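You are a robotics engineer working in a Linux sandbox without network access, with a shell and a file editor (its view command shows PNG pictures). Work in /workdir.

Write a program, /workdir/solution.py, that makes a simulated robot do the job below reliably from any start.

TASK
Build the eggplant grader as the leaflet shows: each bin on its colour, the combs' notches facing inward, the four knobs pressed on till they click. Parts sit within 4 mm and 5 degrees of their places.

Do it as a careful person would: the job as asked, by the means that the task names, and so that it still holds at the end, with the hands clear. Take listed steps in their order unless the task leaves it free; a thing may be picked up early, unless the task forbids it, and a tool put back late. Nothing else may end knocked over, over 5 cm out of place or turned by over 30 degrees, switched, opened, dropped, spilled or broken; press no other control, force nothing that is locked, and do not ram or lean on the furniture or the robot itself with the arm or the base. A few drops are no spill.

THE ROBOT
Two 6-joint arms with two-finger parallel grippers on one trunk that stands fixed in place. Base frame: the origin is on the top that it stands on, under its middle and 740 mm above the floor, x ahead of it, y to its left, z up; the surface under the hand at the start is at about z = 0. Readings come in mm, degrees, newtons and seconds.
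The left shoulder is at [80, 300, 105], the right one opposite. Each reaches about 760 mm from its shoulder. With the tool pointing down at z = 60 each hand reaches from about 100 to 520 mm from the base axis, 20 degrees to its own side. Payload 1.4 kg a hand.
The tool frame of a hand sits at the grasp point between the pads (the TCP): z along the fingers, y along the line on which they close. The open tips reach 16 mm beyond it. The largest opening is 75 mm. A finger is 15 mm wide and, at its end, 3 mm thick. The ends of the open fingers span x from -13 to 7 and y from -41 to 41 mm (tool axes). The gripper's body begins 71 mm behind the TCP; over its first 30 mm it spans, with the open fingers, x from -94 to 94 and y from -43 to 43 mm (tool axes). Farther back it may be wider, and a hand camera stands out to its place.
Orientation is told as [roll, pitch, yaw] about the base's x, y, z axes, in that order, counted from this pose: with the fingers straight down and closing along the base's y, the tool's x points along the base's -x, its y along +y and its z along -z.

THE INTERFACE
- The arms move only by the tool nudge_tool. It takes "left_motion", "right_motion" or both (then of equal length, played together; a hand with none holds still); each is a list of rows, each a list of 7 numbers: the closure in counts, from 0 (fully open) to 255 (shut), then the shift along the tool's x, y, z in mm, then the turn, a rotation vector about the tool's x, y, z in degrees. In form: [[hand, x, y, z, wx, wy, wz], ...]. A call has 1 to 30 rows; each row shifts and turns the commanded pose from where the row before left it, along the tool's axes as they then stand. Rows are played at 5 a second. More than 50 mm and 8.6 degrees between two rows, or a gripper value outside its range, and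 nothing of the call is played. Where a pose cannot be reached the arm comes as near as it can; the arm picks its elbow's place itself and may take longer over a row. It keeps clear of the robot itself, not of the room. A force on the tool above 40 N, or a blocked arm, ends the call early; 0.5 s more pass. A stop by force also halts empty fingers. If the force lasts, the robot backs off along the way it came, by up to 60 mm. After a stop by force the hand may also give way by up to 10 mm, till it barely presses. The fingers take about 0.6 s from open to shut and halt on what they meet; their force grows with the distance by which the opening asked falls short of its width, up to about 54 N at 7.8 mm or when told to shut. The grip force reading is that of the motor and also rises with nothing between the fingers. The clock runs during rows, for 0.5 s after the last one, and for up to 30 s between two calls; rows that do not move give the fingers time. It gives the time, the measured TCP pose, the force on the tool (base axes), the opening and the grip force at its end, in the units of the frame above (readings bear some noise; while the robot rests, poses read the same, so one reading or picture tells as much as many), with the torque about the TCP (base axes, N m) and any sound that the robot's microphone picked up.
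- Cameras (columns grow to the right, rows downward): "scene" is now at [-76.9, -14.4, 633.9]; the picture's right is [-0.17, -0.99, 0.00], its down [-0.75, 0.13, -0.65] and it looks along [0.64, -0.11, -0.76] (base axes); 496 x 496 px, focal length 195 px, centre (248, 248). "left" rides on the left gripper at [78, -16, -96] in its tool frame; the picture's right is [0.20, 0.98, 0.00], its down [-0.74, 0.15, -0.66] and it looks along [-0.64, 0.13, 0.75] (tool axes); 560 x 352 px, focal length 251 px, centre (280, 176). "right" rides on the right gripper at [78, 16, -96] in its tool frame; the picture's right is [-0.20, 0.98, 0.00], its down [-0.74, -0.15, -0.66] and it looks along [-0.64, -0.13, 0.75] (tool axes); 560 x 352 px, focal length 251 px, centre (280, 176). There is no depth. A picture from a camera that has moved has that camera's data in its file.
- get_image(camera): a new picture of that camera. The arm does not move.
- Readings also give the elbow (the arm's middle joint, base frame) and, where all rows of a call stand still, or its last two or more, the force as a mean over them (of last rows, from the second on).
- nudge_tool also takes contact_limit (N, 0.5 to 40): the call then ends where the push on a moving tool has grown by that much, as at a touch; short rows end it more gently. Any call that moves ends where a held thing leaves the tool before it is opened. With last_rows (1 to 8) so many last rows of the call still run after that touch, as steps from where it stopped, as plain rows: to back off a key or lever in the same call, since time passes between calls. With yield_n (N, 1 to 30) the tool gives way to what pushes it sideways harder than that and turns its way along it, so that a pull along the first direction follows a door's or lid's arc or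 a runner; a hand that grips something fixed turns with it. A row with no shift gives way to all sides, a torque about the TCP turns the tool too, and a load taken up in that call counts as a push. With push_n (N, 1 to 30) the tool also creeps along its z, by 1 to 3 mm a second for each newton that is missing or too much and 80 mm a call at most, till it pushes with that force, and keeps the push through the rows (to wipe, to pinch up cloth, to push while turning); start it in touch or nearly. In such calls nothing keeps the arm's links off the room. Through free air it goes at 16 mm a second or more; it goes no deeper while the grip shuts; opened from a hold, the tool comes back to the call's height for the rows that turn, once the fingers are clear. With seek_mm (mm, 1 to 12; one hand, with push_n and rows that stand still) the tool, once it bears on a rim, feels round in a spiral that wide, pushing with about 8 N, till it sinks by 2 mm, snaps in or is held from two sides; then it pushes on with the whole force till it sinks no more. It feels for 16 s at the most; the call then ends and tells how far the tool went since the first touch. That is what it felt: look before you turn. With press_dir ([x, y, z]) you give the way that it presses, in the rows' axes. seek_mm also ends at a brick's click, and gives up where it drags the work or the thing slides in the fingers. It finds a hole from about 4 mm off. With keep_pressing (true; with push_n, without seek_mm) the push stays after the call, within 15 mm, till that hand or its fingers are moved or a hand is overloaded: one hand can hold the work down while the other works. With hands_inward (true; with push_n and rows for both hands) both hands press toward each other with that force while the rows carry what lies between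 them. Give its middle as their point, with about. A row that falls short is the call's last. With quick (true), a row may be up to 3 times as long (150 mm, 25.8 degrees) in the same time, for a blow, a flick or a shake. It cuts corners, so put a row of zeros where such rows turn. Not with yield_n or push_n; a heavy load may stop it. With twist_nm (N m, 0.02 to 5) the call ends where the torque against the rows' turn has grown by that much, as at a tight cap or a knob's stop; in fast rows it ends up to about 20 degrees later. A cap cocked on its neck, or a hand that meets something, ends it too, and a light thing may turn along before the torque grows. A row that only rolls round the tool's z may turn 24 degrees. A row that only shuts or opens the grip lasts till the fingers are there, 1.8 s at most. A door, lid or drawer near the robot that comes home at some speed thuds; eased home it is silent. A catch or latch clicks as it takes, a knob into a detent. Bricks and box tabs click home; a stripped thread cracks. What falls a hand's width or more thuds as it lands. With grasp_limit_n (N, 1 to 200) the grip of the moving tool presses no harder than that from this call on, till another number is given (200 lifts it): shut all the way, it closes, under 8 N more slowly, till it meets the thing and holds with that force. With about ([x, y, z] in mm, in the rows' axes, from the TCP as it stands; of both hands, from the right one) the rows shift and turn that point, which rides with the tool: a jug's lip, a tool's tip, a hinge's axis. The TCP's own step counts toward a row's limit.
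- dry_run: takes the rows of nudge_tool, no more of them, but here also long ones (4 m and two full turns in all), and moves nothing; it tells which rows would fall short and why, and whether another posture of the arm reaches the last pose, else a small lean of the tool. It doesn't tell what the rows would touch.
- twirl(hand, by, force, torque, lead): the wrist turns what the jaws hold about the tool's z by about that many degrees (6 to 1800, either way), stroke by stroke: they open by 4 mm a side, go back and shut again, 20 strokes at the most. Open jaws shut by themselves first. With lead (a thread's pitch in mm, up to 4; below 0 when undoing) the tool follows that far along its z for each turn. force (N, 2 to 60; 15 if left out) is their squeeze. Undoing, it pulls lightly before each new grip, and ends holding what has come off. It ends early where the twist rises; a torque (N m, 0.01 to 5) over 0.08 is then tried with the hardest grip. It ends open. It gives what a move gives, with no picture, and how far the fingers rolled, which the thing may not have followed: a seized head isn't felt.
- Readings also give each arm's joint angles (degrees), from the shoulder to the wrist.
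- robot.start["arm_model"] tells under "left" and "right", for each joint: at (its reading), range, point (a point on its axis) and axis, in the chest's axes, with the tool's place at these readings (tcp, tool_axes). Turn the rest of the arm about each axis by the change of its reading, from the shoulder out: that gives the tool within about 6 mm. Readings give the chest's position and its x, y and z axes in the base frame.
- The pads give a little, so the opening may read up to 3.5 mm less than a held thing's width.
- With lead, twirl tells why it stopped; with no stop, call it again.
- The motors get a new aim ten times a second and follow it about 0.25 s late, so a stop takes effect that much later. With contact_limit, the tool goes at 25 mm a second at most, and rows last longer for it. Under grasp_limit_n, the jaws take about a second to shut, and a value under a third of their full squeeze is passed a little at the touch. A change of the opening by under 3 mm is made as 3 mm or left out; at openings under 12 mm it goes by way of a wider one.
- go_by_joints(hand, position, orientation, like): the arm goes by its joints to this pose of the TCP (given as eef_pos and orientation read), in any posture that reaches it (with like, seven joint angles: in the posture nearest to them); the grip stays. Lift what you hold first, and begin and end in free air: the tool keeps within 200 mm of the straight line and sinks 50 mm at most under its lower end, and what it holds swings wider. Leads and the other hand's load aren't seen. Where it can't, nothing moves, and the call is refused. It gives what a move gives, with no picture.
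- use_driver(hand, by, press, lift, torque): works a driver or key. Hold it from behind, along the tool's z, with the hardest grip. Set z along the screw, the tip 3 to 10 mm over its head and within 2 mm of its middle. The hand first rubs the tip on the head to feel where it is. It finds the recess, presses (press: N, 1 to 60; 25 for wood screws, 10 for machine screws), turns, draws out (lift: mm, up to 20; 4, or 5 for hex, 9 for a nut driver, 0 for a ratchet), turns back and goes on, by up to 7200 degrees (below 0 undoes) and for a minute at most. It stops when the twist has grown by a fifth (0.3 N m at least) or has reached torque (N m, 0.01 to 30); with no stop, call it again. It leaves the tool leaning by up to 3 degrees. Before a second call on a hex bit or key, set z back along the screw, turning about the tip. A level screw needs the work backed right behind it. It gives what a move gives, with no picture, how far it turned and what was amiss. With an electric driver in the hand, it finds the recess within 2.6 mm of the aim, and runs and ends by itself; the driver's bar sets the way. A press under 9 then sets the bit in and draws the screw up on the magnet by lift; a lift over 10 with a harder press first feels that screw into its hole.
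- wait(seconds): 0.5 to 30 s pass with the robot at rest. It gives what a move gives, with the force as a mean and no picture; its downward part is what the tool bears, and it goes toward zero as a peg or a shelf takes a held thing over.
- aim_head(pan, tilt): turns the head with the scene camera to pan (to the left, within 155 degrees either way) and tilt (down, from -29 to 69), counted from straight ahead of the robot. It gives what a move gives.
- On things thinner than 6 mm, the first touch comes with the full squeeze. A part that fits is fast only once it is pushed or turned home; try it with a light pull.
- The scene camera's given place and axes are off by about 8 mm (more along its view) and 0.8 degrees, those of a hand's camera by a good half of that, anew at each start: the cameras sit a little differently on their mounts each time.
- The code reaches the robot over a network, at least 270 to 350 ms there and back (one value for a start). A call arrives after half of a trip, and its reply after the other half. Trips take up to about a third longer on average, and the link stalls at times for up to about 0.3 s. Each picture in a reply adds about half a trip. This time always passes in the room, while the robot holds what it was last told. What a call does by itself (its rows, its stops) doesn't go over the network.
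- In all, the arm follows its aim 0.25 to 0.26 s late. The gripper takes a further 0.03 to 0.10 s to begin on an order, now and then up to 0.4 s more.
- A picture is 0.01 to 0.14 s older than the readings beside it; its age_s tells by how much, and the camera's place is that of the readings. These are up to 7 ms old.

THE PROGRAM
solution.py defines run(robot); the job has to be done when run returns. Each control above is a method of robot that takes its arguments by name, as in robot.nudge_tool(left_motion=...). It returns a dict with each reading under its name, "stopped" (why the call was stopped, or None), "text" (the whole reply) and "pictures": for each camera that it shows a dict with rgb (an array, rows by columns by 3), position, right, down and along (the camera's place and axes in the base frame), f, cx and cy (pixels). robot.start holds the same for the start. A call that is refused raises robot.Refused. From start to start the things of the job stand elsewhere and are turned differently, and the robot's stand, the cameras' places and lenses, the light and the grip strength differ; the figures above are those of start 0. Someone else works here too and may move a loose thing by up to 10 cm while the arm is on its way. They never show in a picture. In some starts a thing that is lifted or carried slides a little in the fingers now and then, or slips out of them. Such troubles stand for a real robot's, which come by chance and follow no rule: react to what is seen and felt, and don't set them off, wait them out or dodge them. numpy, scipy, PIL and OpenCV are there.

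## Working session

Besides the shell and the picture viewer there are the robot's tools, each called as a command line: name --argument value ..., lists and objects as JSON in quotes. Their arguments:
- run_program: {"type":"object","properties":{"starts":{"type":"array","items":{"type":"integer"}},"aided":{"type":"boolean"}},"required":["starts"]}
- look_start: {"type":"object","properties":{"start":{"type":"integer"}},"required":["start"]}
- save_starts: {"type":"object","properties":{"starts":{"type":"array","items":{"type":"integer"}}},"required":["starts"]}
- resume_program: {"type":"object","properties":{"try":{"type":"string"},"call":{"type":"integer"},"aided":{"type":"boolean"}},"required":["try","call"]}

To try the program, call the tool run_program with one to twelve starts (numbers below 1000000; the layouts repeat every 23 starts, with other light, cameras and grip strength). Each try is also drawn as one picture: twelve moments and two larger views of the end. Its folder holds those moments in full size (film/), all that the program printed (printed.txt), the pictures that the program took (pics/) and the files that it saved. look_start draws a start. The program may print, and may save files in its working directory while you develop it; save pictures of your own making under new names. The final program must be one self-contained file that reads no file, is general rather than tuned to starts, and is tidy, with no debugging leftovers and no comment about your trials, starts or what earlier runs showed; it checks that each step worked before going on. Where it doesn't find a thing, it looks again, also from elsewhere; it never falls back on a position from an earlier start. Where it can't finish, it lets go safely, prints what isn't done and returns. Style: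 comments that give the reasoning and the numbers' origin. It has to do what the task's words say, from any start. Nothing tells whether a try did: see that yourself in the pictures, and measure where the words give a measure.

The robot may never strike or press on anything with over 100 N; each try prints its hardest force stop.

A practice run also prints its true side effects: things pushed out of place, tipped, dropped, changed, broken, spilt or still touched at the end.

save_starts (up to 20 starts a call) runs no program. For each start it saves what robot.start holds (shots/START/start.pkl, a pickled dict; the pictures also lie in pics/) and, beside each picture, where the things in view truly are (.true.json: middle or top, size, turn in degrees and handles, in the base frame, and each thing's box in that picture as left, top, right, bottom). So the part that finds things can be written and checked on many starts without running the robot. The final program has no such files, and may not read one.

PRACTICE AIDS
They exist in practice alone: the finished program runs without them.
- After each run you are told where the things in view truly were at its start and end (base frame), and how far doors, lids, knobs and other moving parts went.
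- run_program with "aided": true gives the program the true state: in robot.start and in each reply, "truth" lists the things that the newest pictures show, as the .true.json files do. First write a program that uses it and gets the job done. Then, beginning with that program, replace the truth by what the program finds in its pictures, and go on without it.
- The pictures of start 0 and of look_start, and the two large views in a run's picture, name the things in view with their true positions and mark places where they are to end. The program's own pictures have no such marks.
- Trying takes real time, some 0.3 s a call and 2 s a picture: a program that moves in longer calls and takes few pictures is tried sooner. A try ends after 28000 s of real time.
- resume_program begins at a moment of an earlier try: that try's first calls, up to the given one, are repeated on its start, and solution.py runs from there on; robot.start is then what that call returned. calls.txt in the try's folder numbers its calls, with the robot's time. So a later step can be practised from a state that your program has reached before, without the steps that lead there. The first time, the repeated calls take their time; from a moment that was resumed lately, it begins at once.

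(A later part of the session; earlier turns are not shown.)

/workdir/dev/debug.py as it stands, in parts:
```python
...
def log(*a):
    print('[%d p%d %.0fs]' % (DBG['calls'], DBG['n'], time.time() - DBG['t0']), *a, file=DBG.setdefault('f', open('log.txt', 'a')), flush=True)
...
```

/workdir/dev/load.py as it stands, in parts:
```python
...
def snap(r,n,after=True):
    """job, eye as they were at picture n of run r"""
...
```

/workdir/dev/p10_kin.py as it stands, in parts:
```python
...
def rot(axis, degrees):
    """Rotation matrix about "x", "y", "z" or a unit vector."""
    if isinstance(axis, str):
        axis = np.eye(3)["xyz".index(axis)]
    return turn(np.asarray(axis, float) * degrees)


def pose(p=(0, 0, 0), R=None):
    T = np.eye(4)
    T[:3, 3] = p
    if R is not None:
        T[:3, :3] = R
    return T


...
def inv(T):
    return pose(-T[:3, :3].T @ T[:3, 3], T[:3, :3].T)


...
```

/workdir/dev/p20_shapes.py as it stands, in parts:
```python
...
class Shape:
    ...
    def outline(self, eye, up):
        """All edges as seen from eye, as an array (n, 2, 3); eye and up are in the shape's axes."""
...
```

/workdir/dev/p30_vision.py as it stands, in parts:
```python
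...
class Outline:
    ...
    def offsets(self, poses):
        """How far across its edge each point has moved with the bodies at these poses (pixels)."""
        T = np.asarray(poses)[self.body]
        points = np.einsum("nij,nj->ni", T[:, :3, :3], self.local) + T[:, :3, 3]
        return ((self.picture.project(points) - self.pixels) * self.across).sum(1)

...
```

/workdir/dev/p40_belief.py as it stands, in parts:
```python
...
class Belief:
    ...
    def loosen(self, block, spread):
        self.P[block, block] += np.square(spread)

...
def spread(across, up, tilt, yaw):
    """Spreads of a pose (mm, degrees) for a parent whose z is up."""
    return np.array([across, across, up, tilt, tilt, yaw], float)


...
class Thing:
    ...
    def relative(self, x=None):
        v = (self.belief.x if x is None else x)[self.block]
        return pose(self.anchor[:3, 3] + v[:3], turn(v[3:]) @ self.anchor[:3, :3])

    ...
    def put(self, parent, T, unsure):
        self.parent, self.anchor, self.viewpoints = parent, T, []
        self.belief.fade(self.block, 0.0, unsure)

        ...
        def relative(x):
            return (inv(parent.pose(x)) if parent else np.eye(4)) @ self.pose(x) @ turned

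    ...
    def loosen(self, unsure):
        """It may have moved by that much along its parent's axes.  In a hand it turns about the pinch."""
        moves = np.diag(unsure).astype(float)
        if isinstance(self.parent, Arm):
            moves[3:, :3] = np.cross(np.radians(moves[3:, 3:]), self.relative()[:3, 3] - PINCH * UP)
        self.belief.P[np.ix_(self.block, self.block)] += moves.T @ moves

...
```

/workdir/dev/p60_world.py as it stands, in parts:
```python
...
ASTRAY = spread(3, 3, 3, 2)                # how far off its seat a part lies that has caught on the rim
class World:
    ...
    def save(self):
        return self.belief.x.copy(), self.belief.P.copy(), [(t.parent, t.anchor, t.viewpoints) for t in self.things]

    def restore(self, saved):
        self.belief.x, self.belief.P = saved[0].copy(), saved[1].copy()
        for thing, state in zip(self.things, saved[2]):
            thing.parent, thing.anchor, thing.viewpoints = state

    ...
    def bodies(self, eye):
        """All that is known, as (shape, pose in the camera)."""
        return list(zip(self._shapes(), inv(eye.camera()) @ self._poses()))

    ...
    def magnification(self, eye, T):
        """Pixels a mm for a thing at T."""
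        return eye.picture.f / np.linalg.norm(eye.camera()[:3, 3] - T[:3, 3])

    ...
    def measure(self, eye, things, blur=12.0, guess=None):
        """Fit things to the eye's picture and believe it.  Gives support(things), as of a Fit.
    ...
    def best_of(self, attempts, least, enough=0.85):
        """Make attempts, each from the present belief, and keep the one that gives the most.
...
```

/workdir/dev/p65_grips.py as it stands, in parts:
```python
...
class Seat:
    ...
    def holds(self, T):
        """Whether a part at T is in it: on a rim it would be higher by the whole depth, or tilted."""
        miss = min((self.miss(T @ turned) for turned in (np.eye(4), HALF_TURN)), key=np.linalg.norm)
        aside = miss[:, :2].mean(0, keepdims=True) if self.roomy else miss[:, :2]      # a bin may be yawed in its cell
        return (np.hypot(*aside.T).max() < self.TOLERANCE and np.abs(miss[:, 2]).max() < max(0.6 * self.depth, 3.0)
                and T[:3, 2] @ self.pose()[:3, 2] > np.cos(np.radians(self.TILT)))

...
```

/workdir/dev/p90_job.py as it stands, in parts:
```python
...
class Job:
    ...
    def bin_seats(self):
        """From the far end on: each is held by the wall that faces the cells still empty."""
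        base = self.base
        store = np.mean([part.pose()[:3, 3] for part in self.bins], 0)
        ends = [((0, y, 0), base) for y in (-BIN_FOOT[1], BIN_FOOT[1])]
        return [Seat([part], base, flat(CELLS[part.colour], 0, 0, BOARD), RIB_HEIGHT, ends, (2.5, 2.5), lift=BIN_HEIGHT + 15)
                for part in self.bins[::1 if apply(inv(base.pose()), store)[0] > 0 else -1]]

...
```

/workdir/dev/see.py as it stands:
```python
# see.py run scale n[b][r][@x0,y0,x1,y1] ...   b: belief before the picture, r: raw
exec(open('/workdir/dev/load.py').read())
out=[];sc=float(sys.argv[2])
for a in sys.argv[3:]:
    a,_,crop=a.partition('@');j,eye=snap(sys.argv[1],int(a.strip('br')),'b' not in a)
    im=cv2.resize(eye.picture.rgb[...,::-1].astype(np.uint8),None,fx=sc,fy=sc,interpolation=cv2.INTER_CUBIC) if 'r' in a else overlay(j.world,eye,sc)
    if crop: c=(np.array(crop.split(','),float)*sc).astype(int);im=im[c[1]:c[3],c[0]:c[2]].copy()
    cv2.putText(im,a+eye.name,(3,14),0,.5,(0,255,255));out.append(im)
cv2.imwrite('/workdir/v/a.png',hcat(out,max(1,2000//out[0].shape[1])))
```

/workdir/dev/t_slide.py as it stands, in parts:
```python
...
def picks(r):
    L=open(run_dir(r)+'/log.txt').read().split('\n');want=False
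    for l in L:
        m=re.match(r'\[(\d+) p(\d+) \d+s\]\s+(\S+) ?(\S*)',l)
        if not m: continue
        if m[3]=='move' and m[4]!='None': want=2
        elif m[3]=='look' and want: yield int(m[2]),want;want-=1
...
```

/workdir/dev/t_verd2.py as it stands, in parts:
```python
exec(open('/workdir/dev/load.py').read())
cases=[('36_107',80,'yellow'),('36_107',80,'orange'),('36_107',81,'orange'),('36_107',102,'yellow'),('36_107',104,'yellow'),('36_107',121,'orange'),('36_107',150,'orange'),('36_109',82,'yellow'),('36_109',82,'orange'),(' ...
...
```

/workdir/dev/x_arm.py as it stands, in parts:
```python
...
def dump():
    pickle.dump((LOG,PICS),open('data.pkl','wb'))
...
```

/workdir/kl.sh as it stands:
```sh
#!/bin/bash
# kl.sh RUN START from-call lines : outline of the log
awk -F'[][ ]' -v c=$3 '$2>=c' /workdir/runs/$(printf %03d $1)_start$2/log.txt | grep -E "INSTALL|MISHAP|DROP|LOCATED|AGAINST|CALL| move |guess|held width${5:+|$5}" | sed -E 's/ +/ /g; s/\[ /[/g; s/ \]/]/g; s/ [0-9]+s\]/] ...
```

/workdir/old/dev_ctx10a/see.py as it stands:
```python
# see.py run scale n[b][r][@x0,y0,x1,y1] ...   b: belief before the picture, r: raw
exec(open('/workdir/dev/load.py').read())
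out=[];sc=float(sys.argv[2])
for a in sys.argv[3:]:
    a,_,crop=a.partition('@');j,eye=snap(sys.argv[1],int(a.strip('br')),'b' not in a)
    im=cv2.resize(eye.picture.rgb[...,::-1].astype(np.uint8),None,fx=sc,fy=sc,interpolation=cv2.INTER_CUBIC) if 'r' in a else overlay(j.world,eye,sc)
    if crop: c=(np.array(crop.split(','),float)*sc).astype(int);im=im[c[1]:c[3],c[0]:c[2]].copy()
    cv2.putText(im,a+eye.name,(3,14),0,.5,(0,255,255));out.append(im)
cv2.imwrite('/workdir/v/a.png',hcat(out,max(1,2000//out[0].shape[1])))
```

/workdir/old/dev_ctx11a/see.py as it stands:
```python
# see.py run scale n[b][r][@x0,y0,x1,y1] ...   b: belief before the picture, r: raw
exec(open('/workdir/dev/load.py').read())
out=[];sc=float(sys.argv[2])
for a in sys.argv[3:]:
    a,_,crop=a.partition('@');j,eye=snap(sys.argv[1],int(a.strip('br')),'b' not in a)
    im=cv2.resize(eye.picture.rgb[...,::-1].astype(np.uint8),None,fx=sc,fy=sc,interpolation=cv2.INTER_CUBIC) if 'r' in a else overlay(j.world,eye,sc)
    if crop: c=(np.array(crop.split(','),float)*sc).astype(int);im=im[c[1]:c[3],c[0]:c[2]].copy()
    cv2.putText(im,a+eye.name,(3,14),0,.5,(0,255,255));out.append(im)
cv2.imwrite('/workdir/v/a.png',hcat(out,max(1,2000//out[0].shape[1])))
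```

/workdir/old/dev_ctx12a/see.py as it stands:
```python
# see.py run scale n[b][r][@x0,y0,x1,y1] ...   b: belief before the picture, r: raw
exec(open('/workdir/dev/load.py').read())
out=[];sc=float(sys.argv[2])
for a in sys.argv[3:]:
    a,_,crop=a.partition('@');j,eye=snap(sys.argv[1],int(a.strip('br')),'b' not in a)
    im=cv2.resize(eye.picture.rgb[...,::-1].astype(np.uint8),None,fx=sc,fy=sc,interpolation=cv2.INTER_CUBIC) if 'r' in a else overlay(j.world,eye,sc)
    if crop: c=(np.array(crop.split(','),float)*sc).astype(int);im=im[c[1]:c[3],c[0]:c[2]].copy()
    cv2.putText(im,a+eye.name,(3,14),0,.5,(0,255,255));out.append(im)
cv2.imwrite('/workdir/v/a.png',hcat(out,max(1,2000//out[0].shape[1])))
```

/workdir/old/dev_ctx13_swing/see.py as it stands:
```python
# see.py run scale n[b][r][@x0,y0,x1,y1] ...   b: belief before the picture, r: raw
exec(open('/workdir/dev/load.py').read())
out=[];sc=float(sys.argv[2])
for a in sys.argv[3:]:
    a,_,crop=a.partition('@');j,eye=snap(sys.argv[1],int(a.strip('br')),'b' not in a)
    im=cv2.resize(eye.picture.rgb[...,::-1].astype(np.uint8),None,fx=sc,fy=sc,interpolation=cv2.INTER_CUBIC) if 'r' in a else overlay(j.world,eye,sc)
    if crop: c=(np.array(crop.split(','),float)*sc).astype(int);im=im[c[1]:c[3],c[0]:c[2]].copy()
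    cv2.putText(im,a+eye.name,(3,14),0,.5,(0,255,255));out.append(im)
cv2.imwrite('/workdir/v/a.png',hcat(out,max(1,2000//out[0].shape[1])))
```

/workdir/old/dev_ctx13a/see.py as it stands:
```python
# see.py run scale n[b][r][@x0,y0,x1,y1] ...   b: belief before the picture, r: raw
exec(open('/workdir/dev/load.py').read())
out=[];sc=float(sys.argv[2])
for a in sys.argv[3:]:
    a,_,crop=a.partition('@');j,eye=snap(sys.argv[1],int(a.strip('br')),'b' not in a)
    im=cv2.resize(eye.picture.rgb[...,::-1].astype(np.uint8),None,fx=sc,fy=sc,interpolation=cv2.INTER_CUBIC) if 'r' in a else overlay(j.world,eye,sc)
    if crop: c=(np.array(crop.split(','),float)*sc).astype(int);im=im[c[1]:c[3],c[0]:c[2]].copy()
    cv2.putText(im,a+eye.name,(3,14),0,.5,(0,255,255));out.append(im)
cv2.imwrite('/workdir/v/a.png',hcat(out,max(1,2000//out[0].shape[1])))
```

```bash
cd /workdir && cat dev/p80_survey.py
```

```text
# ---------------------------------------------------------------------------
# Getting about, and finding out where everything is
# ---------------------------------------------------------------------------

def parked(arm, outward):
    """The rest pose, swung outward by so many degrees."""
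    return np.r_[outward * np.sign(ARM_AXIS[arm.name][1]), REST[1:]]


class Scout:
    """Moves the arms through free air and looks for things."""

    def __init__(self, world, planner):
        self.world, self.planner = world, planner
        self.swings = cycle((65, -25, 30))

    def floor(self):
        """Height up to which things may stand that are not yet found, or that someone has moved."""
        return max([35.0] + [t.shape.high[2] + 10 for t in self.world.things if not t.found()])

    def travel(self, arm, goal):
        for _ in range(4):
            corners = self.planner.route(arm, goal, self.floor()) or self._with_room(arm, goal)
            if not corners and not self._get_clear(arm):
                raise Mishap(f"no free way for the {arm.name} arm")
            if corners and arm.run_through(corners):
                return
        raise Mishap(f"the {arm.name} arm is blocked")

    def _get_clear(self, arm):
        """Draw the hand back or up from a spot that is too tight to set out from.  False if that would not help."""
        tools = np.array([raised(backed(arm.pose(), back), up) for up in (0, 30) for back in (0, 30)])
        q = arm.solve(tools)
        room = np.minimum(self.planner.clearance(arm, np.nan_to_num(q)), TRAVEL_GAP)
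        best = np.where(joint_room(q) > 1, room - [0, 2, 2, 4], -99).argmax()
        return best > 0 and arm.go(tools[best], step=6, free=False)

    def _with_room(self, arm, goal):
        """The route to a goal after the other arm has made way, or None."""
        other, route = self.world.other(arm), partial(self.planner.route, floor=self.floor())
        for outward in () if other.held else (0, 35, 55, 70):
            with other.imagined_at(parked(other, outward)):
                corners = route(arm, goal)
            aside = corners and route(other, parked(other, outward))
            if aside and other.run_through(aside):
                return corners
        return None

    def rest(self, arm):
        if np.abs(arm.joints() - REST)[1:].max() > 4 and not self.visit(arm, [parked(arm, a) for a in (0, 35, 70)]):
            raise Mishap(f"the {arm.name} arm cannot be drawn in")

    def swing(self, outward):
        """Swing both arms outward at rest, where they are too high up to meet anything."""
        for arm in self.world.arms:
            self.rest(arm)
        for arm in self.world.arms:
            arm.run_through([parked(arm, outward)])

    def visit(self, arm, views):
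        """Go to the first of these views that there is a way to; false if there is none."""
        for q in views[:4]:
            with suppress(Mishap):
                self.travel(arm, q)
                return True
        return False

    def find_missing(self, eye, least):
        """Search the eye's picture for all that is not yet found; true if nothing is missing then."""
        world = self.world
        for thing in world.things:
            if not thing.parent and not thing.found():
                world.find(eye, thing, least=least)
        return len(world.known()) == len(world.things)

    def overview(self, least):
        """Look over the table with the scene camera, with the arms swung this way and that."""
        for _ in range(3):
            self.swing(next(self.swings))
            self.world.look(self.world.head)
            if self.find_missing(self.world.head, least):
                break
        self.swing(0)

    def tune(self, arm, base):
        """Learn how the camera sits on the hand, and from looks at the base how the arm errs."""
        world, planner = self.world, self.planner
        for opening in (FULL_OPENING, 15, 45):
            arm.open_to(opening)
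            world.sight_fingers(arm)
        good = 0
        for _ in range(6):
            # At first the hand may be some centimetres from where it is read.
            target, floor = base.pose()[:3, 3], max(self.floor(), 110 if good else 150)
            if good:
                views = planner.views(arm, target, (300, 420), floor=floor)
                views = views[np.argsort(-np.linalg.norm(views[:8] - arm.joints(), axis=1))]
            else:
                views = planner.best_views(arm, [target], (300, 420), base, [((0, 0, 0), None)], floor=floor)
            if self.visit(arm, views):
                world.snap(arm)
                good += world.align(arm, base) > GOOD_SHARE
            if good == 3:
                return self.rest(arm)
        raise Mishap(f"the {arm.name} hand's camera does not show the base")

    def nearest_first(self, point):
        return sorted(self.world.arms, key=lambda arm: np.linalg.norm(ARM_AXIS[arm.name] - point))

    def look_at(self, point, thing=None, unlike=(), floor=60):
        """Take a picture of a point on the table, or a thing there, from close by.  Gives the arm used."""
        floor = max(self.floor(), floor)
        for arm in self.nearest_first(point):
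            self.rest(self.world.other(arm))
            if thing:
                ends = [(end, None) for end in (thing.shape.low, thing.shape.high)]
                views = self.planner.best_views(arm, [point], (200, 340), thing, ends, unlike=unlike, floor=floor)
            else:
                views = sorted(self.planner.views(arm, point, (200, 340), unlike, floor=floor)[:12],
                               key=lambda q: np.linalg.norm((fk(arm.name, q) @ arm.lens())[:2, 3] - point[:2]))
            if self.visit(arm, views):
                self.world.look(arm)
                return arm
        return None

    def confirm(self, thing):
        """Check from close by what was found from afar; forget it if it is not there."""
        world = self.world
        for _ in range(2):
            family = world.family(thing)
            main = family[len(family) // 2]
            arm = self.look_at(main.middle(), main)
            if not arm:
                continue
            for other in world.known():
                if not other.parent and not other.confirmed:
                    other.confirmed = world.verify(arm, other)
            self.find_missing(arm, 0.7)
            if thing.confirmed:
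                return
        thing.forget()
        world.decoys.append((thing.name, thing.last_pose[:2, 3]))

    def locate(self, part):
        """Find a part within some 200 mm of where it was lost, however it lies.  False if it is not there.

        The best guess so far is looked at from ever other sides, till two pictures in a row leave it unchanged.
        """
        world, shape, last = self.world, part.shape, part.last_pose
        faces = rot("z", yaw_of(last)) @ part.faces          # no fall turns a comb's pockets round
        centre = apply(last, shape.middle()) * [1, 1, 0]
        spots = cycle([centre] * 3 + list(ring(centre, 140, 5)))
        angle = np.degrees(5 / np.linalg.norm(shape.high - shape.low))
        world.at_work, glimpses, proofs = [], [], 0
        for count in range(16):
            guess, spot = (part.pose(), part.middle()) if part.found() else (last, next(spots))
            eye = self.look_at(spot, part.found() and part, [g.camera[:3, 3] for g in glimpses[-2:]], floor=100)
            guessed, seen = part.found(), part.seen > 0
            part.forget()
            glimpses = glimpses[-4:] + [Glimpse(world, eye, shape)] if eye else glimpses[1:]
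            if not eye or len(glimpses) < 2:
                continue
            centres = world.random.choice([centre, spot], 30000) + 45 * world.random.standard_t(3, (30000, 3))
            T, score = best_pose(glimpses, shape, faces, np.r_[[guess] * 20, lying(shape, faces, centres, world.random)], world.random)
            unchanged = guessed and gap(T, guess)[0] < 5
            proofs = (proofs + 1) * (unchanged and seen)
            if score > UNSEEN_MARK + 0.07 and (seen or not unchanged):
                part.put(None, T, spread(2, 1.5, min(angle, 2), angle))
            if proofs > 1 and score > max(0.55 - 0.03 * count, 0.3):      # a plain view scores 0.5 and more
                world.study(eye)
                part.confirmed = part.fallen = True
                return True
        part.forget()
        return False

    def find_again(self, thing):
        """Look for a thing that seems to be gone: once more at its place, then around it, then everywhere."""
        if thing.found():
            self.world.at_work = [thing]
            self.look_at(thing.middle(), thing)
            if not thing.missed:
                return
        if thing.root().missed:
            thing = thing.root()
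        for _ in range(2):
            thing.forget()
            if isinstance(thing, Part) and self.locate(thing):
                return
            self.overview(0.6)
            self.survey()
            if not isinstance(thing, Part):        # the survey takes everything to stand upright on the table
                return

    def survey(self):
        """Find everything that is not yet found, and confirm it.  The longer that takes, the less will do."""
        world = self.world
        spots = [np.array([x, y, 0.0]) for y in (-480, 330, -220, 60) for x in (200, 480)]
        searches = 0
        for _ in range(5 * len(spots) + len(world.things)):
            doubtful = [t for t in world.known() if not t.parent and not t.confirmed]
            if doubtful:
                self.confirm(doubtful[0])
                continue
            if len(world.known()) == len(world.things):
                return
            searches += 1
            least = max(0.66 - 0.015 * searches, 0.5)
            if searches % 5 == 0:
                self.overview(least)
            else:
                spots = spots[1:] + spots[:1]
                arm = self.look_at(spots[-1])
                if arm:
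                    self.find_missing(arm, least)
        raise Mishap("not found: " + ", ".join(t.name for t in world.things if not t.found()))
```

```bash
cd /workdir && sed -n 235,275p dev/p30_vision.py; cat > dev/t_verd3.py <<'EOF'
exec(open('/workdir/dev/load.py').read())
import re
rng=np.random.default_rng(1)
cases=[]
for d in sorted(glob.glob('runs/03[16]_start*')):
    r='%d_%s'%(int(d[5:8]),d.split('start')[1])
    for l in open(d+'/log.txt'):
        m=re.match(r'\[\d+ p(\d+) \d+s\]\s+(verdict|AGAINST) \w+ (\w+) bin',l)
        if m: cases.append((r,int(m[1]),m[3],m[2]=='AGAINST'))
print(len(cases),sum(c[3] for c in cases))
cases=[c for c in cases if c[3]]+[cases[i] for i in rng.choice(len(cases),int(sys.argv[1]),replace=False)]
res=[]
for r,n,c,bad in cases:
  j,eye=snap(r,n);w=j.world
  part=[b for b in j.bins if b.colour==c][0]
  for fake in (0,1):
    seat=[s for s in j.bin_seats() if s.parts[0] is part][0]
    s0=w.save()
    if fake:
        # the true bin lies on a rib as seen from the pretended seat
        k=rng.integers(2);sg=rng.choice([-1,1]);sh=rng.uniform(3.8,6)
        if k==0: A=pose((sg*sh,rng.normal()*1.5,2.5),rot('y',-sg*5.5))
        else: A=pose((rng.normal()*1.5,sg*sh,2.5),rot('x',sg*2))
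        T=part.relative()@inv(A); seat.T=T
        part.put(part.parent,T,spread(0.7,0.2,0.2,0.4))
    saved=w.save()
    o=w.outline(eye,[part]);mag=w.magnification(eye,part.pose())
    seated=w.measure(eye,[part],4.0)()[1];w.restore(saved)
    def loose(g):
        part.loosen(ASTRAY);return w.measure(eye,[part],5.0 if g else 12.0,g)()[1]
    any_=lambda _,size:0.8*w.random.normal(size=size)
    best=w.best_of([partial(loose,g) for g in (None,any_,any_)],seated+0.12)
    off=np.abs(o.offsets([T for _,T in w.bodies(eye)]))/mag if len(o.body) else np.zeros(1)
    res.append((r,n,c,bad,fake,len(o.body),seated,best,seat.holds(part.pose()),np.percentile(off,[25,50,75])))
    w.restore(s0)
pickle.dump(res,open('dev/verd3.pkl','wb'))
for x in res:
    if not x[8] and not x[4]: print(*x[:3],'n %d seated %.2f best %.2f'%x[5:8],x[9])
EOF
OMP_NUM_THREADS=1 timeout 560 python3 dev/t_verd3.py 120
```

```text
        for count in range(4):
            matches = Matches(picture, list(zip(shapes, place(w))), np.nonzero(worth)[0], balls)
            variance = matches.variance / worth[matches.body]
            J = jacobian(lambda v: matches.offsets(place(v)), w)
            leeway = 1 + 2.5 * np.linalg.norm(J, axis=1)
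            blur = min(blur, leeway.max(initial=1))
            fine = blur < 1.5
            matches.search(int(2 * blur) + 2)
            for _ in range(4):
                now = matches.offsets(place(w))
                aim, sure = matches.assign(now, np.minimum(blur, leeway))
                weight = sure / np.maximum(variance, (0.6 * np.minimum(blur, leeway)) ** 2)
                H = J.T @ (J * weight[:, None]) + np.eye(size)
                w = w + np.linalg.solve(H, J.T @ (weight * (aim - now)) - w)
                blur = max(0.75 * blur, self.FINAL_BLUR)
            if fine and count:
                break
        self.w, self.cov, self.matches = w, np.linalg.inv(H), matches
        self.sure = matches.assign(matches.offsets(place(w)), np.ones(len(J)))[1]

    def support(self, bodies):
        """How many points of these bodies were in view, and what share of their edges was found.

        Short edges count nearly as much as long ones: only they show a slide along the long ones.
        """
        rows = np.isin(self.matches.body, bodies)
        weight = (self.matches.fellows ** -0.6 * np.where(self.matches.faint, 0.4, 1))[rows]
        return int(rows.sum()), float(weight @ self.sure[rows] / max(weight.sum(), 1e-9))


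def jacobian(function, x, step=1e-3):
    y = function(x)
    return np.array([(function(x + step * e) - y) / step for e in np.eye(len(x))]).T.reshape(len(y), len(x))


def search(picture, camera, marks, hidden, area, grain, period):
    """The likeliest level poses (score, x, y, yaw) of a thing with these marks, best first.

    The picture is laid on level planes at the marks' heights.  Where all heights of a mark show its
    paint, there is the thing's footprint, from whichever side it is seen.  hidden(paint, height)
    masks pixels that tell nothing; area is ((x from, to), (y from, to)); period is that of its yaw.
327 17
31_100 88 orange n 73 seated 0.60 best 0.81 [0.28 0.61 3.64]
31_100 90 orange n 95 seated 0.72 best 0.85 [0.17 1.64 3.47]
31_87 98 orange n 84 seated 0.61 best 0.81 [0.18 2.17 5.4 ]
31_87 101 orange n 94 seated 0.57 best 0.77 [0.18 1.48 3.83]
31_90 56 yellow n 90 seated 0.51 best 0.72 [0.29 1.07 3.33]
36_102 78 orange n 70 seated 0.69 best 0.82 [0.17 0.38 4.43]
36_107 80 yellow n 83 seated 0.50 best 0.77 [1.36 2.54 4.07]
36_107 80 orange n 78 seated 0.46 best 0.64 [2.28 4.28 4.88]
36_107 81 orange n 136 seated 0.58 best 0.72 [0.17 2.   3.29]
36_107 102 yellow n 122 seated 0.58 best 0.73 [0.14 0.3  0.88]
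36_107 104 yellow n 113 seated 0.50 best 0.69 [0.78 2.23 3.58]
36_107 121 orange n 157 seated 0.60 best 0.75 [0.18 0.61 2.03]
36_107 150 orange n 66 seated 0.49 best 0.84 [0.91 2.02 3.48]
36_109 82 yellow n 97 seated 0.53 best 0.68 [0.79 1.48 2.59]
36_109 82 orange n 73 seated 0.55 best 0.83 [0.24 0.56 1.73]
36_109 83 orange n 96 seated 0.46 best 0.63 [0.7  0.78 1.87]
36_107 150 orange n 66 seated 0.49 best 0.83 [0.86 2.02 3.37]
36_107 80 orange n 78 seated 0.46 best 0.61 [2.49 4.11 4.35]
31_90 56 yellow n 90 seated 0.51 best 0.72 [0.28 1.11 3.37]
36_107 81 orange n 136 seated 0.58 best 0.72 [0.17 2.   3.29]
36_102 78 orange n 70 seated 0.69 best 0.81 [0.17 0.38 4.43]
36_109 82 yellow n 97 seated 0.53 best 0.68 [0.79 1.48 2.59]
```

```bash
cd /workdir && python3 - <<'EOF'
import pickle,numpy as np
np.set_printoptions(precision=2,suppress=True,linewidth=190)
res=pickle.load(open('dev/verd3.pkl','rb'))
real=[x for x in res[34:] if not x[4]];fake=[x for x in res[34:] if x[4]]
print('real seated',np.percentile([x[6] for x in real],[0,5,25,50,75,95]))
print('fake seated',np.percentile([x[6] for x in fake],[0,5,25,50,75,95,100]))
print('fake best',np.percentile([x[7] for x in fake],[0,5,25,50,75,95]))
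print('fake gain',np.percentile([x[7]-x[6] for x in fake],[0,5,25,50,75,95]))
det=[x for x in fake if not x[8] or max(x[6],x[7])<0.35];print('detected',len(det),len(fake))
print('q25',np.percentile([x[9][0] for x in det],[0,5,25,50,75,95]))
print('q50',np.percentile([x[9][1] for x in det],[0,5,25,50,75,95]))
print('seated of det',np.percentile([x[6] for x in det],[0,5,25,50,75,95]))
for x in fake:
    if x[8] and max(x[6],x[7])>=0.35: print('%.2f/%.2f'%x[6:8],end=' ')
EOF
python3 dev/see.py 36_107 1.6 81 102 121 150
```

```text
real seated [0.4  0.53 0.7  0.76 0.82 0.9 ]
fake seated [0.25 0.44 0.56 0.67 0.74 0.86 0.9 ]
fake best [0.57 0.62 0.74 0.79 0.85 0.91]
fake gain [-0.11 -0.02  0.07  0.13  0.18  0.3 ]
detected 66 120
q25 [0.25 0.4  0.63 1.07 1.93 3.52]
q50 [0.46 0.71 1.3  2.07 2.96 5.16]
seated of det [0.25 0.39 0.53 0.61 0.68 0.76]
0.69/0.80 0.78/0.90 0.85/0.91 0.55/0.60 0.73/0.66 0.68/0.80 0.67/0.78 0.87/0.82 0.68/0.67 0.48/0.58 0.88/0.88 0.64/0.71 0.90/0.88 0.73/0.80 0.86/0.86 0.66/0.77 0.87/0.90 0.65/0.77 0.85/0.90 0.69/0.74 0.59/0.68 0.70/0.66 0.77/0.87 0.80/0.88 0.76/0.76 0.74/0.85 0.78/0.73 0.72/0.79 0.57/0.63 0.53/0.61 0.68/0.82 0.86/0.85 0.67/0.73 0.64/0.70 0.70/0.79 0.72/0.76 0.70/0.81 0.88/0.76 0.70/0.82 0.68/0.77 0.79/0.85 0.73/0.80 0.69/0.74 0.86/0.88 0.79/0.91 0.78/0.80 0.69/0.73 0.55/0.66 0.68/0.79 0.80/0.84 0.78/0.87 0.56/0.65 0.88/0.78 0.73/0.85 
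```

View /workdir/v/a.png

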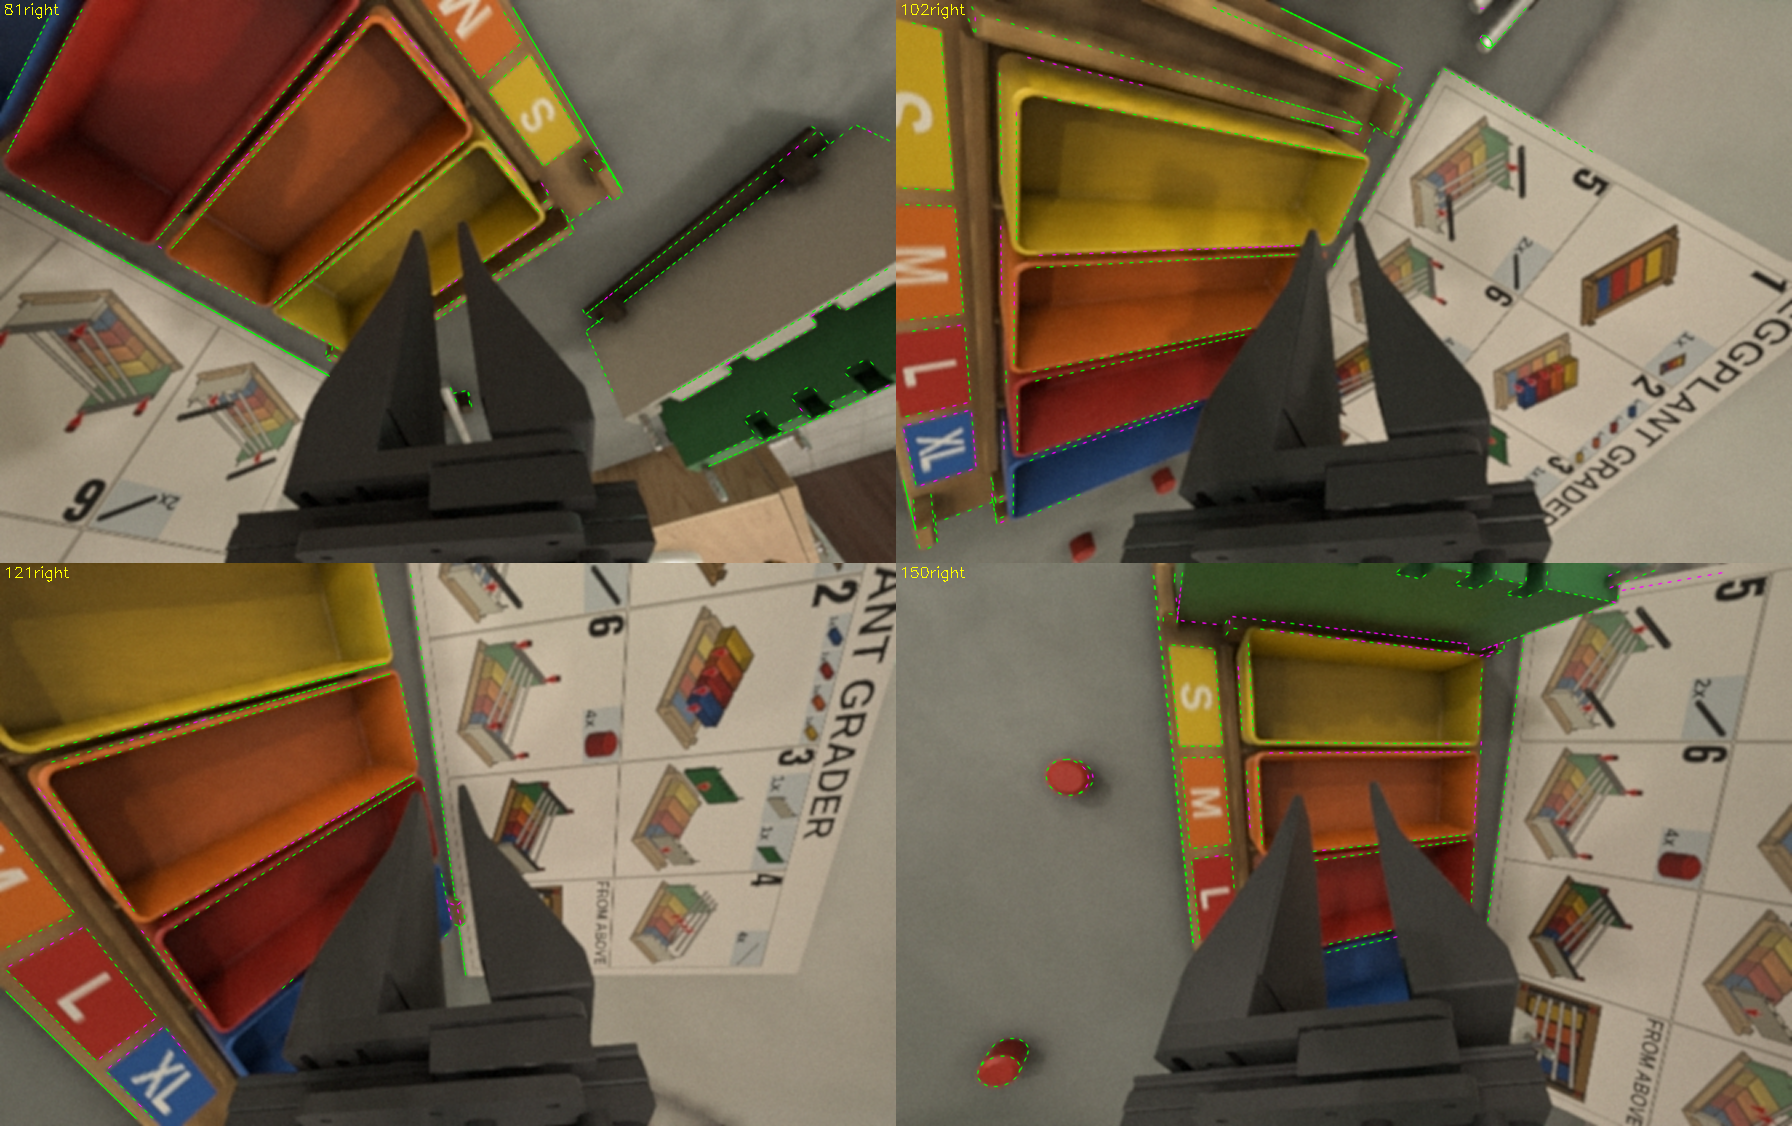

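```bash
cd /workdir && grep -n "def bin_shape" -A22 dev/p25_parts.py && grep -n "def outline" -A32 dev/p20_shapes.py && sed -n 1,50p dev/p20_shapes.py
```

```text
111:def bin_shape(colour):
112-    shape = Shape()
113-    levels = [(*BIN_RIM, BIN_HEIGHT), (*BIN_FOOT, 0)]
114-    shape.box((-BIN_FOOT[0], BIN_FOOT[0]), (-BIN_FOOT[1], BIN_FOOT[1]), (0, 4), colour)
115-    for side in (-1, 1):
116-        walls = [(inward, end) for inward in (0, 1.3) for end in (-1, 1)]
117-        shape.solid([(side * (x - t), k * (y - 2), z) for x, y, z in levels for t, k in walls], colour)
118-        shape.solid([(k * (x - 2), side * (y - t), z) for x, y, z in levels for t, k in walls], colour)
119-        for x, y, z in levels:         # the corners are rounded
120-            wall = 1.3 * side * (z > 0)
121-            shape.rims.append(((side * x, 6 - y, z), (side * x, y - 6, z), (wall, 0, 0)))
122-            shape.rims.append(((6 - x, side * y, z), (x - 6, side * y, z), (0, wall, 0)))
123-    shape.mark((-27, 27), (-74, 74), (4, 20, 36), colour, 7, 4)
124-    return shape
125-
126-
127-# A comb's own axes: y along it, x to the side on which its pockets are open.
128-COMB_TOP = {"green": 105.2, "white": 80.6}
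129-POCKETS = {"green": (-46.1, -15.4, 15.4, 46.1), "white": (-76.0, -25.2, 25.2, 76.0)}
130-POCKET_DEPTH = 12.4
131-POCKET_BACK = -4.75
132-PIN = 94.4                   # y of the pins, and of the keeper bar's holes
133-PIN_LENGTH = 23.0
108:    def outline(self, eye, up):
109-        """All edges as seen from eye, as an array (n, 2, 3); eye and up are in the shape's axes."""
110-        edges = list(self.edges)
111-        for a, b, wall in np.array(self.rims, float):
112-            edges.append(np.array([a, b]) - wall * (np.dot(eye - a, wall) > 0))
113-        for a, b, radius in self.rounds:
114-            axis = unit(b - a)
115-            to_eye = eye - a - axis * np.dot(eye - a, axis)
116-            c = min(radius / max(np.linalg.norm(to_eye), 1e-6), 1.0)
117-            to_eye = unit(to_eye)
118-            for side in (-1, 1):
119-                off = radius * (c * to_eye + side * np.sqrt(1 - c * c) * np.cross(axis, to_eye))
120-                if off @ up > -0.55 * radius:      # a rod's underside mirrors the table, so it has no outline
121-                    edges.append((a + off, b + off))
122-        return np.array(edges).reshape(-1, 2, 3)
123-
124-    def distance(self, points, enough):
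125-        """How far points are from the shape at least; beyond enough, just from its bounding box."""
126-        far = np.linalg.norm(np.maximum(np.maximum(self.low - points, points - self.high), 0), axis=-1)
127-        near = far < enough
128-        if near.any():
129-            planes = self.planes.reshape(-1, 4).astype(np.float32)
130-            heights = points[near].astype(np.float32) @ planes[:, :3].T + planes[:, 3]
131-            exact = heights.reshape(len(heights), -1, MAX_PLANES).max(2).min(1)
132-            far[near] = np.where(far[near] > 0, np.maximum(far[near], exact), exact)
133-        return far
134-
135-
136-def cast(bodies, rays):
137-    """First hit of rays from the origin on bodies [(shape, pose)].
138-
139-    Gives the ray parameter, the paint, the face's normal and the body's number (-1: none).
140-    """


# ---------------------------------------------------------------------------
# Shapes: convex solids that hide and collide, and edges to find in pictures
# ---------------------------------------------------------------------------

MAX_PLANES = 12
PAINTS = ("table", "wood", "yellow", "orange", "red", "blue", "green", "white", "black",
          "steel", "brown", "robot")
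PAINT = {name: i for i, name in enumerate(PAINTS)}
LOOK_ALIKE = {"steel": "white", "brown": "black", "robot": "black"}
TONE = np.array([PAINT[LOOK_ALIKE.get(name, name)] for name in PAINTS])


def hull_planes(corners):
    """Outward planes (n, d; n.x + d <= 0 inside) of a convex solid."""
    planes = ConvexHull(corners).equations
    same = np.abs(planes[:, None] - planes[None]).max(-1) < 1e-5
    return planes[~np.tril(same, -1).any(1)]


def box_corners(x, y, z):
    return np.array([(a, b, c) for a in x for b in y for c in z], float)


def ring(centre, radius, count=10):
    """Points of a level circle."""
    a = np.arange(count) * 2 * np.pi / count
    return np.asarray(centre, float) + radius * np.c_[np.cos(a), np.sin(a), 0 * a]


BALL_CORNERS = np.concatenate([ring((0, 0, np.sin(a)), np.cos(a)) for a in np.radians([-70, -35, 0, 35, 70])])


def dotted(points, spacing):
    """Points along a polyline, no farther apart than spacing."""
    points = np.asarray(points, float)
    pieces = [np.linspace(a, b, int(np.linalg.norm(b - a) / spacing) + 1, endpoint=False)
              for a, b in zip(points, points[1:])]
    return np.concatenate(pieces + [points[-1:]])


class Shape:
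    """A rigid part in its own axes."""

    def __init__(self):
        self.corners = []
        self.planes = np.zeros((0, MAX_PLANES, 4))
        self.paints = []
        self.low, self.high = np.full(3, np.inf), np.full(3, -np.inf)
```

```bash
cd /workdir && cat > dev/t_verd4.py <<'EOF'
exec(open('/workdir/dev/load.py').read())
import re
rng=np.random.default_rng(1)
cases=[]
for d in sorted(glob.glob('runs/03[016]_start*')):
    r='%d_%s'%(int(d[5:8]),d.split('start')[1])
    for l in open(d+'/log.txt'):
        m=re.match(r'\[\d+ p(\d+) \d+s\]\s+(verdict|AGAINST) \w+ (\w+) bin',l)
        if m: cases.append((r,int(m[1]),m[3],m[2]=='AGAINST'))
cases=[c for c in cases if c[3]]+[cases[i] for i in rng.choice(len(cases),int(sys.argv[2]),replace=False)]
res=[];mode=sys.argv[1]
for r,n,c,bad in cases:
  j,eye=snap(r,n);w=j.world
  part=[b for b in j.bins if b.colour==c][0]
  if mode=='rim':
      for b in j.bins: b.shape.rims=[x for x in b.shape.rims if x[0][2]>0]
  for fake in (0,1,2):
    seat=[s for s in j.bin_seats() if s.parts[0] is part][0]
    s0=w.save()
    k=rng.integers(2);sg=rng.choice([-1,1]);sh=rng.uniform(3.8,6)*(1+(fake==2));e=rng.normal()*1.5
    if fake:
        if k==0: A=pose((sg*sh,e,2.5),rot('y',-sg*5.5))
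        else: A=pose((e,sg*sh,2.5),rot('x',sg*2))
        T=part.relative()@inv(A); seat.T=T
        part.put(part.parent,T,spread(0.7,0.2,0.2,0.4))
    saved=w.save()
    o=w.outline(eye,[part]);mag=w.magnification(eye,part.pose())
    seated=w.measure(eye,[part],4.0)()[1];w.restore(saved)
    def loose(g):
        part.loosen(ASTRAY);return w.measure(eye,[part],5.0 if g else 12.0,g)()[1]
    any_=lambda _,size:0.8*w.random.normal(size=size)
    best=w.best_of([partial(loose,g) for g in (None,any_,any_)],seated+0.04)
    res.append((r,n,c,bad,fake,len(o.body),seated,best,seat.holds(part.pose())))
    w.restore(s0)
pickle.dump(res,open('dev/verd4%s.pkl'%mode,'wb'))
EOF
(OMP_NUM_THREADS=1 timeout 570 python3 dev/t_verd4.py all 110 & OMP_NUM_THREADS=1 timeout 570 python3 dev/t_verd4.py rim 110; wait)
cat > dev/t_verd5.py <<'EOF'
import pickle,numpy as np
for mode in ('all','rim'):
    res=pickle.load(open('dev/verd4%s.pkl'%mode,'rb'));nb=len(res)-330
    for margin in (0.08,0.12,0.16,0.2,0.25,0.3):
        f=lambda xs:'%d/%d'%(sum((not x[8] and x[7]>x[6]+margin) or max(x[6:8])<0.35 for x in xs),len(xs))
        print(mode,margin,'old false',f([x for x in res[:nb] if not x[4]]),'real',f([x for x in res[nb:] if not x[4]]),'near',f([x for x in res[nb:] if x[4]==1]),'far',f([x for x in res[nb:] if x[4]==2]))
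    print(np.percentile([x[5] for x in res],[0,5,25,50]),np.percentile([x[6] for x in res if not x[4]],[0,5,25,50]).round(2))
EOF
python3 dev/t_verd5.py
```

```text
all 0.08 old false 23/23 real 7/110 near 74/110 far 95/110
all 0.12 old false 22/23 real 6/110 near 64/110 far 91/110
all 0.16 old false 11/23 real 3/110 near 43/110 far 83/110
all 0.2 old false 9/23 real 1/110 near 32/110 far 77/110
all 0.25 old false 4/23 real 1/110 near 15/110 far 63/110
all 0.3 old false 1/23 real 0/110 near 5/110 far 45/110
[38.  52.9 70.  81. ] [0.33 0.5  0.6  0.72]
rim 0.08 old false 11/23 real 4/110 near 75/110 far 98/110
rim 0.12 old false 8/23 real 1/110 near 62/110 far 92/110
rim 0.16 old false 6/23 real 1/110 near 47/110 far 83/110
rim 0.2 old false 4/23 real 1/110 near 31/110 far 77/110
rim 0.25 old false 3/23 real 1/110 near 18/110 far 59/110
rim 0.3 old false 2/23 real 1/110 near 12/110 far 48/110
[38.  48.9 67.  77. ] [0.43 0.52 0.7  0.78]
```

```bash
cd /workdir && cat dev/ed.py && ./kl.sh 36 112 300 60 "ENDS IN|hover|REPOST|HELD"
```

```text
def sub(f, a, b, n=1):
    f = f if '/' in f else __import__('glob').glob('/workdir/dev/%s*.py' % f)[0]
    s = open(f).read()
    assert s.count(a) >= 1, (f, a)
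    open(f, 'w').write(s.replace(a, b) if n == 0 else s.replace(a, b, n))
def cut(f, start, end, new):
    f = __import__('glob').glob('/workdir/dev/%s*.py' % f)[0]
    s = open(f).read(); a = s.index(start); b = s.index(end, a) if end else len(s)
    open(f, 'w').write(s[:a] + new + s[b:])
[312 p99] hover 0 aim [0. 4.5 14.4] is [-1.1 4.3 14.1 -0.2 5. 23.6]
[314 p100] ENDS IN 1 [-1. 3.4 2.5 1.3 4.3 17.3]
[317 p101] ENDS IN 1 [-2.1 1.5 2.7 0.3 2.2 14.4]
[320 p102] ENDS IN 1 [-1. -0.5 5.4 -0.3 0.1 13.2]
[323 p103] ENDS IN 1 [-2.8 -0.4 2. -0.2 0.4 14.4]
[323 p103] MISHAP no free way for the right arm
[323 p103] MISHAP no free way for the right arm
[323 p103] MISHAP no free way for the right arm
[323 p103] MISHAP no free way for the right arm
[323 p103] REPOST False
[326 p104] ENDS IN 1 [-2.3 -0.5 1.9 -0.9 0.3 14.2]
[329 p105] ENDS IN 1 [-1.7 -1.1 5.3 -0.4 -0.4 14.5]
[332 p106] ENDS IN 1 [-2.3 0.1 2.2 -0.6 0.9 14.5]
[332 p106] MISHAP no free way for the right arm
[332 p106] MISHAP no free way for the right arm
[332 p106] MISHAP no free way for the right arm
[332 p106] MISHAP no free way for the right arm
[332 p106] REPOST False
[335 p107] ENDS IN 1 [-2.8 0.1 2.5 -0.7 0.9 14.8]
[338 p108] ENDS IN 1 [-2.9 -0. 2.6 -1.8 0.8 14.9]
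[341 p109] MISHAP no free way for the right arm
[341 p109] MISHAP no free way for the right arm
[341 p109] MISHAP no free way for the right arm
[341 p109] MISHAP no free way for the right arm
[346 p111] hover 0 aim [0. 4.5 14.4] is [1. 4.6 14.4 0.8 5.2 23.7]
[348 p112] ENDS IN 1 [0.3 6. 5.9 0.1 6.7 16.3]
[351 p113] ENDS IN 1 [-1.1 2.3 1.1 -1. 3.1 11.9]
[354 p114] ENDS IN 1 [-0. -0.5 2.7 -0.5 0.2 12.2]
[357 p115] ENDS IN 1 [0. 0.9 2.6 -0.5 1.5 12.1]
[357 p115] MISHAP no free way for the right arm
[357 p115] MISHAP no free way for the right arm
[357 p115] MISHAP no free way for the right arm
[357 p115] MISHAP no free way for the right arm
[357 p115] REPOST False
[360 p116] ENDS IN 1 [-0.4 1.1 2. 0.1 1.7 11.3]
[363 p117] ENDS IN 1 [-0.4 2. 2.2 0.9 2.6 11.3]
[366 p118] ENDS IN 1 [1.4 0.7 2.1 1.2 1.4 11.3]
[366 p118] MISHAP no free way for the right arm
[366 p118] MISHAP no free way for the right arm
[366 p118] MISHAP no free way for the right arm
[366 p118] MISHAP no free way for the right arm
[366 p118] REPOST False
[369 p119] ENDS IN 1 [0.8 0.5 2.1 0.8 1.1 11.7]
[372 p120] ENDS IN 1 [0.6 0.1 2.5 1.3 0.7 11.3]
[373 p120] MISHAP the rod does not go into its place
[382 p122] hover 0 aim [0. 0. 2.] is [-0.5 -0.7 1.3]
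[384 p123] ENDS IN 1 [1.3 0.9 0.5]
[395 p126] guess 0.63 [64 66] [152.6 -67.9 4.4] yaw -161 up [-0. -0. 10.]
[398 p127] guess 0.62 [64 65 59] [152.5 -67.5 5.] yaw -161 up [-0. -0. 10.]
[400 p128] guess 0.64 [64 66 57 69] [152.6 -67.7 5.] yaw -161 up [-0. -0. 10.]
[400 p128] LOCATED rod TRUE [-28. -203. 5.] z[-2.0, 12.0] tilt 90
[400 p128] INSTALL rod [154.4 -67.3 4.9] -> [417.5 -90.8 97.9]
[400 p128] move None
[400 p128] MISHAP no way to take the rod to its place
[405 p130] guess 0.80 [84 78] [152.3 -68.2 4.6] yaw -161 up [-0.1 0. 10.]
[407 p131] guess 0.77 [84 78 72] [152. -67.3 5.3] yaw -161 up [-0.1 0. 10.]
[409 p132] guess 0.75 [84 78 71 68] [152.1 -67.5 5.3] yaw -161 up [0. 0. 10.]
[409 p132] LOCATED rod TRUE [-28. -203. 5.] z[-2.0, 12.0] tilt 90
[409 p132] INSTALL rod [584.6 267.5 18.1] -> [294.7 -93.6 97.7]
[409 p132] move left cost 2.3 direct lean 18 grasp [0. 0. 0.] lean 22
```

```bash
cd /workdir && awk -F'[][ ]' '$2>=296 && $2<=374' runs/036_start112/log.txt | grep -E "TRUE|INSTALL| move " | sed -E 's/ +/ /g; s/ [0-9]+s\]/]/' | cut -c1-140 | awk 'NR%2==1' | head -20; ./kl.sh 36 112 409 40; python3 dev/see.py 36_112 1.6 97 99 104 117
```

```text
[298 p94] TRUE [-367. 207. 48.] z[42.0, 53.0] tilt 90 | est-true [1.4 1.8 0.2] z 41.0 55.4
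[305 p96] TRUE [ 4. -63. 156.] z[139.0, 173.0] tilt 86 | est-true [-6.9 1.1 -0.4] z 142.7 168.5
[308 p98] TRUE [ 11. -64. 121.] z[105.0, 137.0] tilt 86 | est-true [-5.9 0.1 0.3] z 108.1 134.5
[314 p100] TRUE [ 12. -64. 108.] z[92.0, 123.0] tilt 87 | est-true [-7.9 2.3 -0.5] z 97.8 117.1
[320 p102] TRUE [ 7. -61. 107.] z[90.0, 124.0] tilt 86 | est-true [-6.9 0.5 -0.1] z 93.7 120.0
[326 p104] TRUE [ 8. -60. 106.] z[90.0, 122.0] tilt 86 | est-true [-7.2 0.3 -0.4] z 94.7 116.5
[332 p106] TRUE [ 7. -60. 106.] z[90.0, 122.0] tilt 86 | est-true [-6.2 0. -0. ] z 95.1 116.9
[338 p108] TRUE [ 8. -60. 106.] z[90.0, 122.0] tilt 86 | est-true [-7. 0.8 0.3] z 95.4 117.2
[343 p110] TRUE [ 12. -62. 120.] z[100.0, 141.0] tilt 85 | est-true [-5.9 -0.2 1.1] z 107.9 134.3
[348 p112] TRUE [ 12. -62. 108.] z[89.0, 127.0] tilt 85 | est-true [-5.2 0.1 0.8] z 97.0 120.5
[354 p114] TRUE [ 6. -60. 104.] z[90.0, 119.0] tilt 87 | est-true [-5.5 -0.8 1.1] z 92.9 117.2
[360 p116] TRUE [ 8. -61. 103.] z[90.0, 117.0] tilt 87 | est-true [-5.4 -0.1 1.3] z 92.0 116.5
[366 p118] TRUE [ 7. -62. 103.] z[90.0, 117.0] tilt 87 | est-true [-5.4 -0.5 1.4] z 92.1 116.7
[372 p120] TRUE [ 6. -61. 103.] z[90.0, 117.0] tilt 87 | est-true [-4.9 -1.1 1.6] z 92.1 117.1
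[409 p132] guess 0.75 [84 78 71 68] [152.1 -67.5 5.3] yaw -161 up [0. 0. 10.]
[409 p132] LOCATED rod TRUE [-28. -203. 5.] z[-2.0, 12.0] tilt 90
[409 p132] INSTALL rod [584.6 267.5 18.1] -> [294.7 -93.6 97.7]
[409 p132] move left cost 2.3 direct lean 18 grasp [0. 0. 0.] lean 22
[422 p134] held width 8.9 [-0.1 0.4 0.4 0.1 0. 0.1]
[449 p145] INSTALL rod [526.9 292.6 17.9] -> [376. -90.5 97.9]
[449 p145] move left cost 0.5 direct lean 30 grasp [0. 0. 0.] lean 27
[459 p147] held width 8.9 [-0.5 -0.5 -2.4 -0. -0.1 -0.1]
[484 p157] INSTALL rod [613.1 257.2 17.8] -> [335.5 -91.5 97.7]
[484 p157] move left cost 0.7 direct lean 30 grasp [0. 0. 0.] lean 20
[498 p159] held width 8.9 [-0.6 -0.4 -0.7 0. 0. -0.]
[523 p169] INSTALL rod [154.2 -68.7 2.6] -> [416.8 -89.9 97.8]
[523 p169] move None
[523 p169] MISHAP no way to take the rod to its place
[528 p171] guess 0.72 [84 66] [151.4 -66.6 4.5] yaw -161 up [-0.2 0.1 10.]
[531 p172] guess 0.70 [82 66 67] [151.4 -67.4 4.5] yaw -161 up [0. 0. 10.]
[533 p173] guess 0.73 [82 66 66 80] [151.5 -67.3 5.] yaw -161 up [0. -0. 10.]
[533 p173] LOCATED rod TRUE [-28. -203. 5.] z[-2.0, 12.0] tilt 90
[533 p173] INSTALL rod [150.4 -67.8 4.5] -> [416.9 -90. 97.7]
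[533 p173] move None
[533 p173] MISHAP no way to take the rod to its place
[537 p175] guess 0.65 [58 87] [151.2 -66.9 5.7] yaw -161 up [2. 0.1 9.8]
[540 p176] guess 0.65 [54 81 65] [150.9 -67.6 5.5] yaw -161 up [0. -0. 10.]
[543 p177] guess 0.64 [53 82 67 62] [150.5 -66.6 6.1] yaw -161 up [0. -0. 10.]
[543 p177] LOCATED rod TRUE [-28. -203. 5.] z[-2.0, 12.0] tilt 90
[543 p177] INSTALL rod [152.3 -66.1 6.1] -> [416.3 -90. 97.7]
[543 p177] move left cost 5.8 direct lean 22 grasp [0. 0. 3.5] lean 34
[552 p179] held width 8.9 [0.9 0.4 -0.3 -0. -0. -0.]
[579 p190] INSTALL keeper bar [334.6 257.7 0.3] -> [352.2 47.9 117.4]
[579 p190] move left cost 2.3 direct lean 30 grasp [0. 0. 10.] lean 30
[590 p192] held width 15.1 [0.6 0.9 0.3 -0.1 -0.1 -0.1]
[613 p203] INSTALL keeper bar [293.1 383.1 0.3] -> [358.8 -231.8 92.9]
[613 p203] move left cost 5.9 via [162.8 91.8] lean 0 grasp [0. 0. 8.5] lean 0
[625 p205] held width 15.1 [0.1 1.4 0.8 0. -0.1 0.]
[640 p210] INSTALL keeper bar [162.5 91. 0.] -> [359.1 -232. 92.9]
[640 p210] move right cost 1.9 direct lean 8 grasp [0. 0. 8.5] lean 8
[654 p212] held width 15.1 [0.1 0.5 1.2 0. 0.1 -0.1]
[700 p226] INSTALL knob [456.3 -509.1 -0.] -> [264. -233.6 106.7]
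[700 p226] move right cost 1.5 direct lean 15 grasp [0. 0. 9.] lean 15
[708 p228] held width 17.8 [-0.1 -0.2 -0.2 0.1 0.1 -0.1]
```

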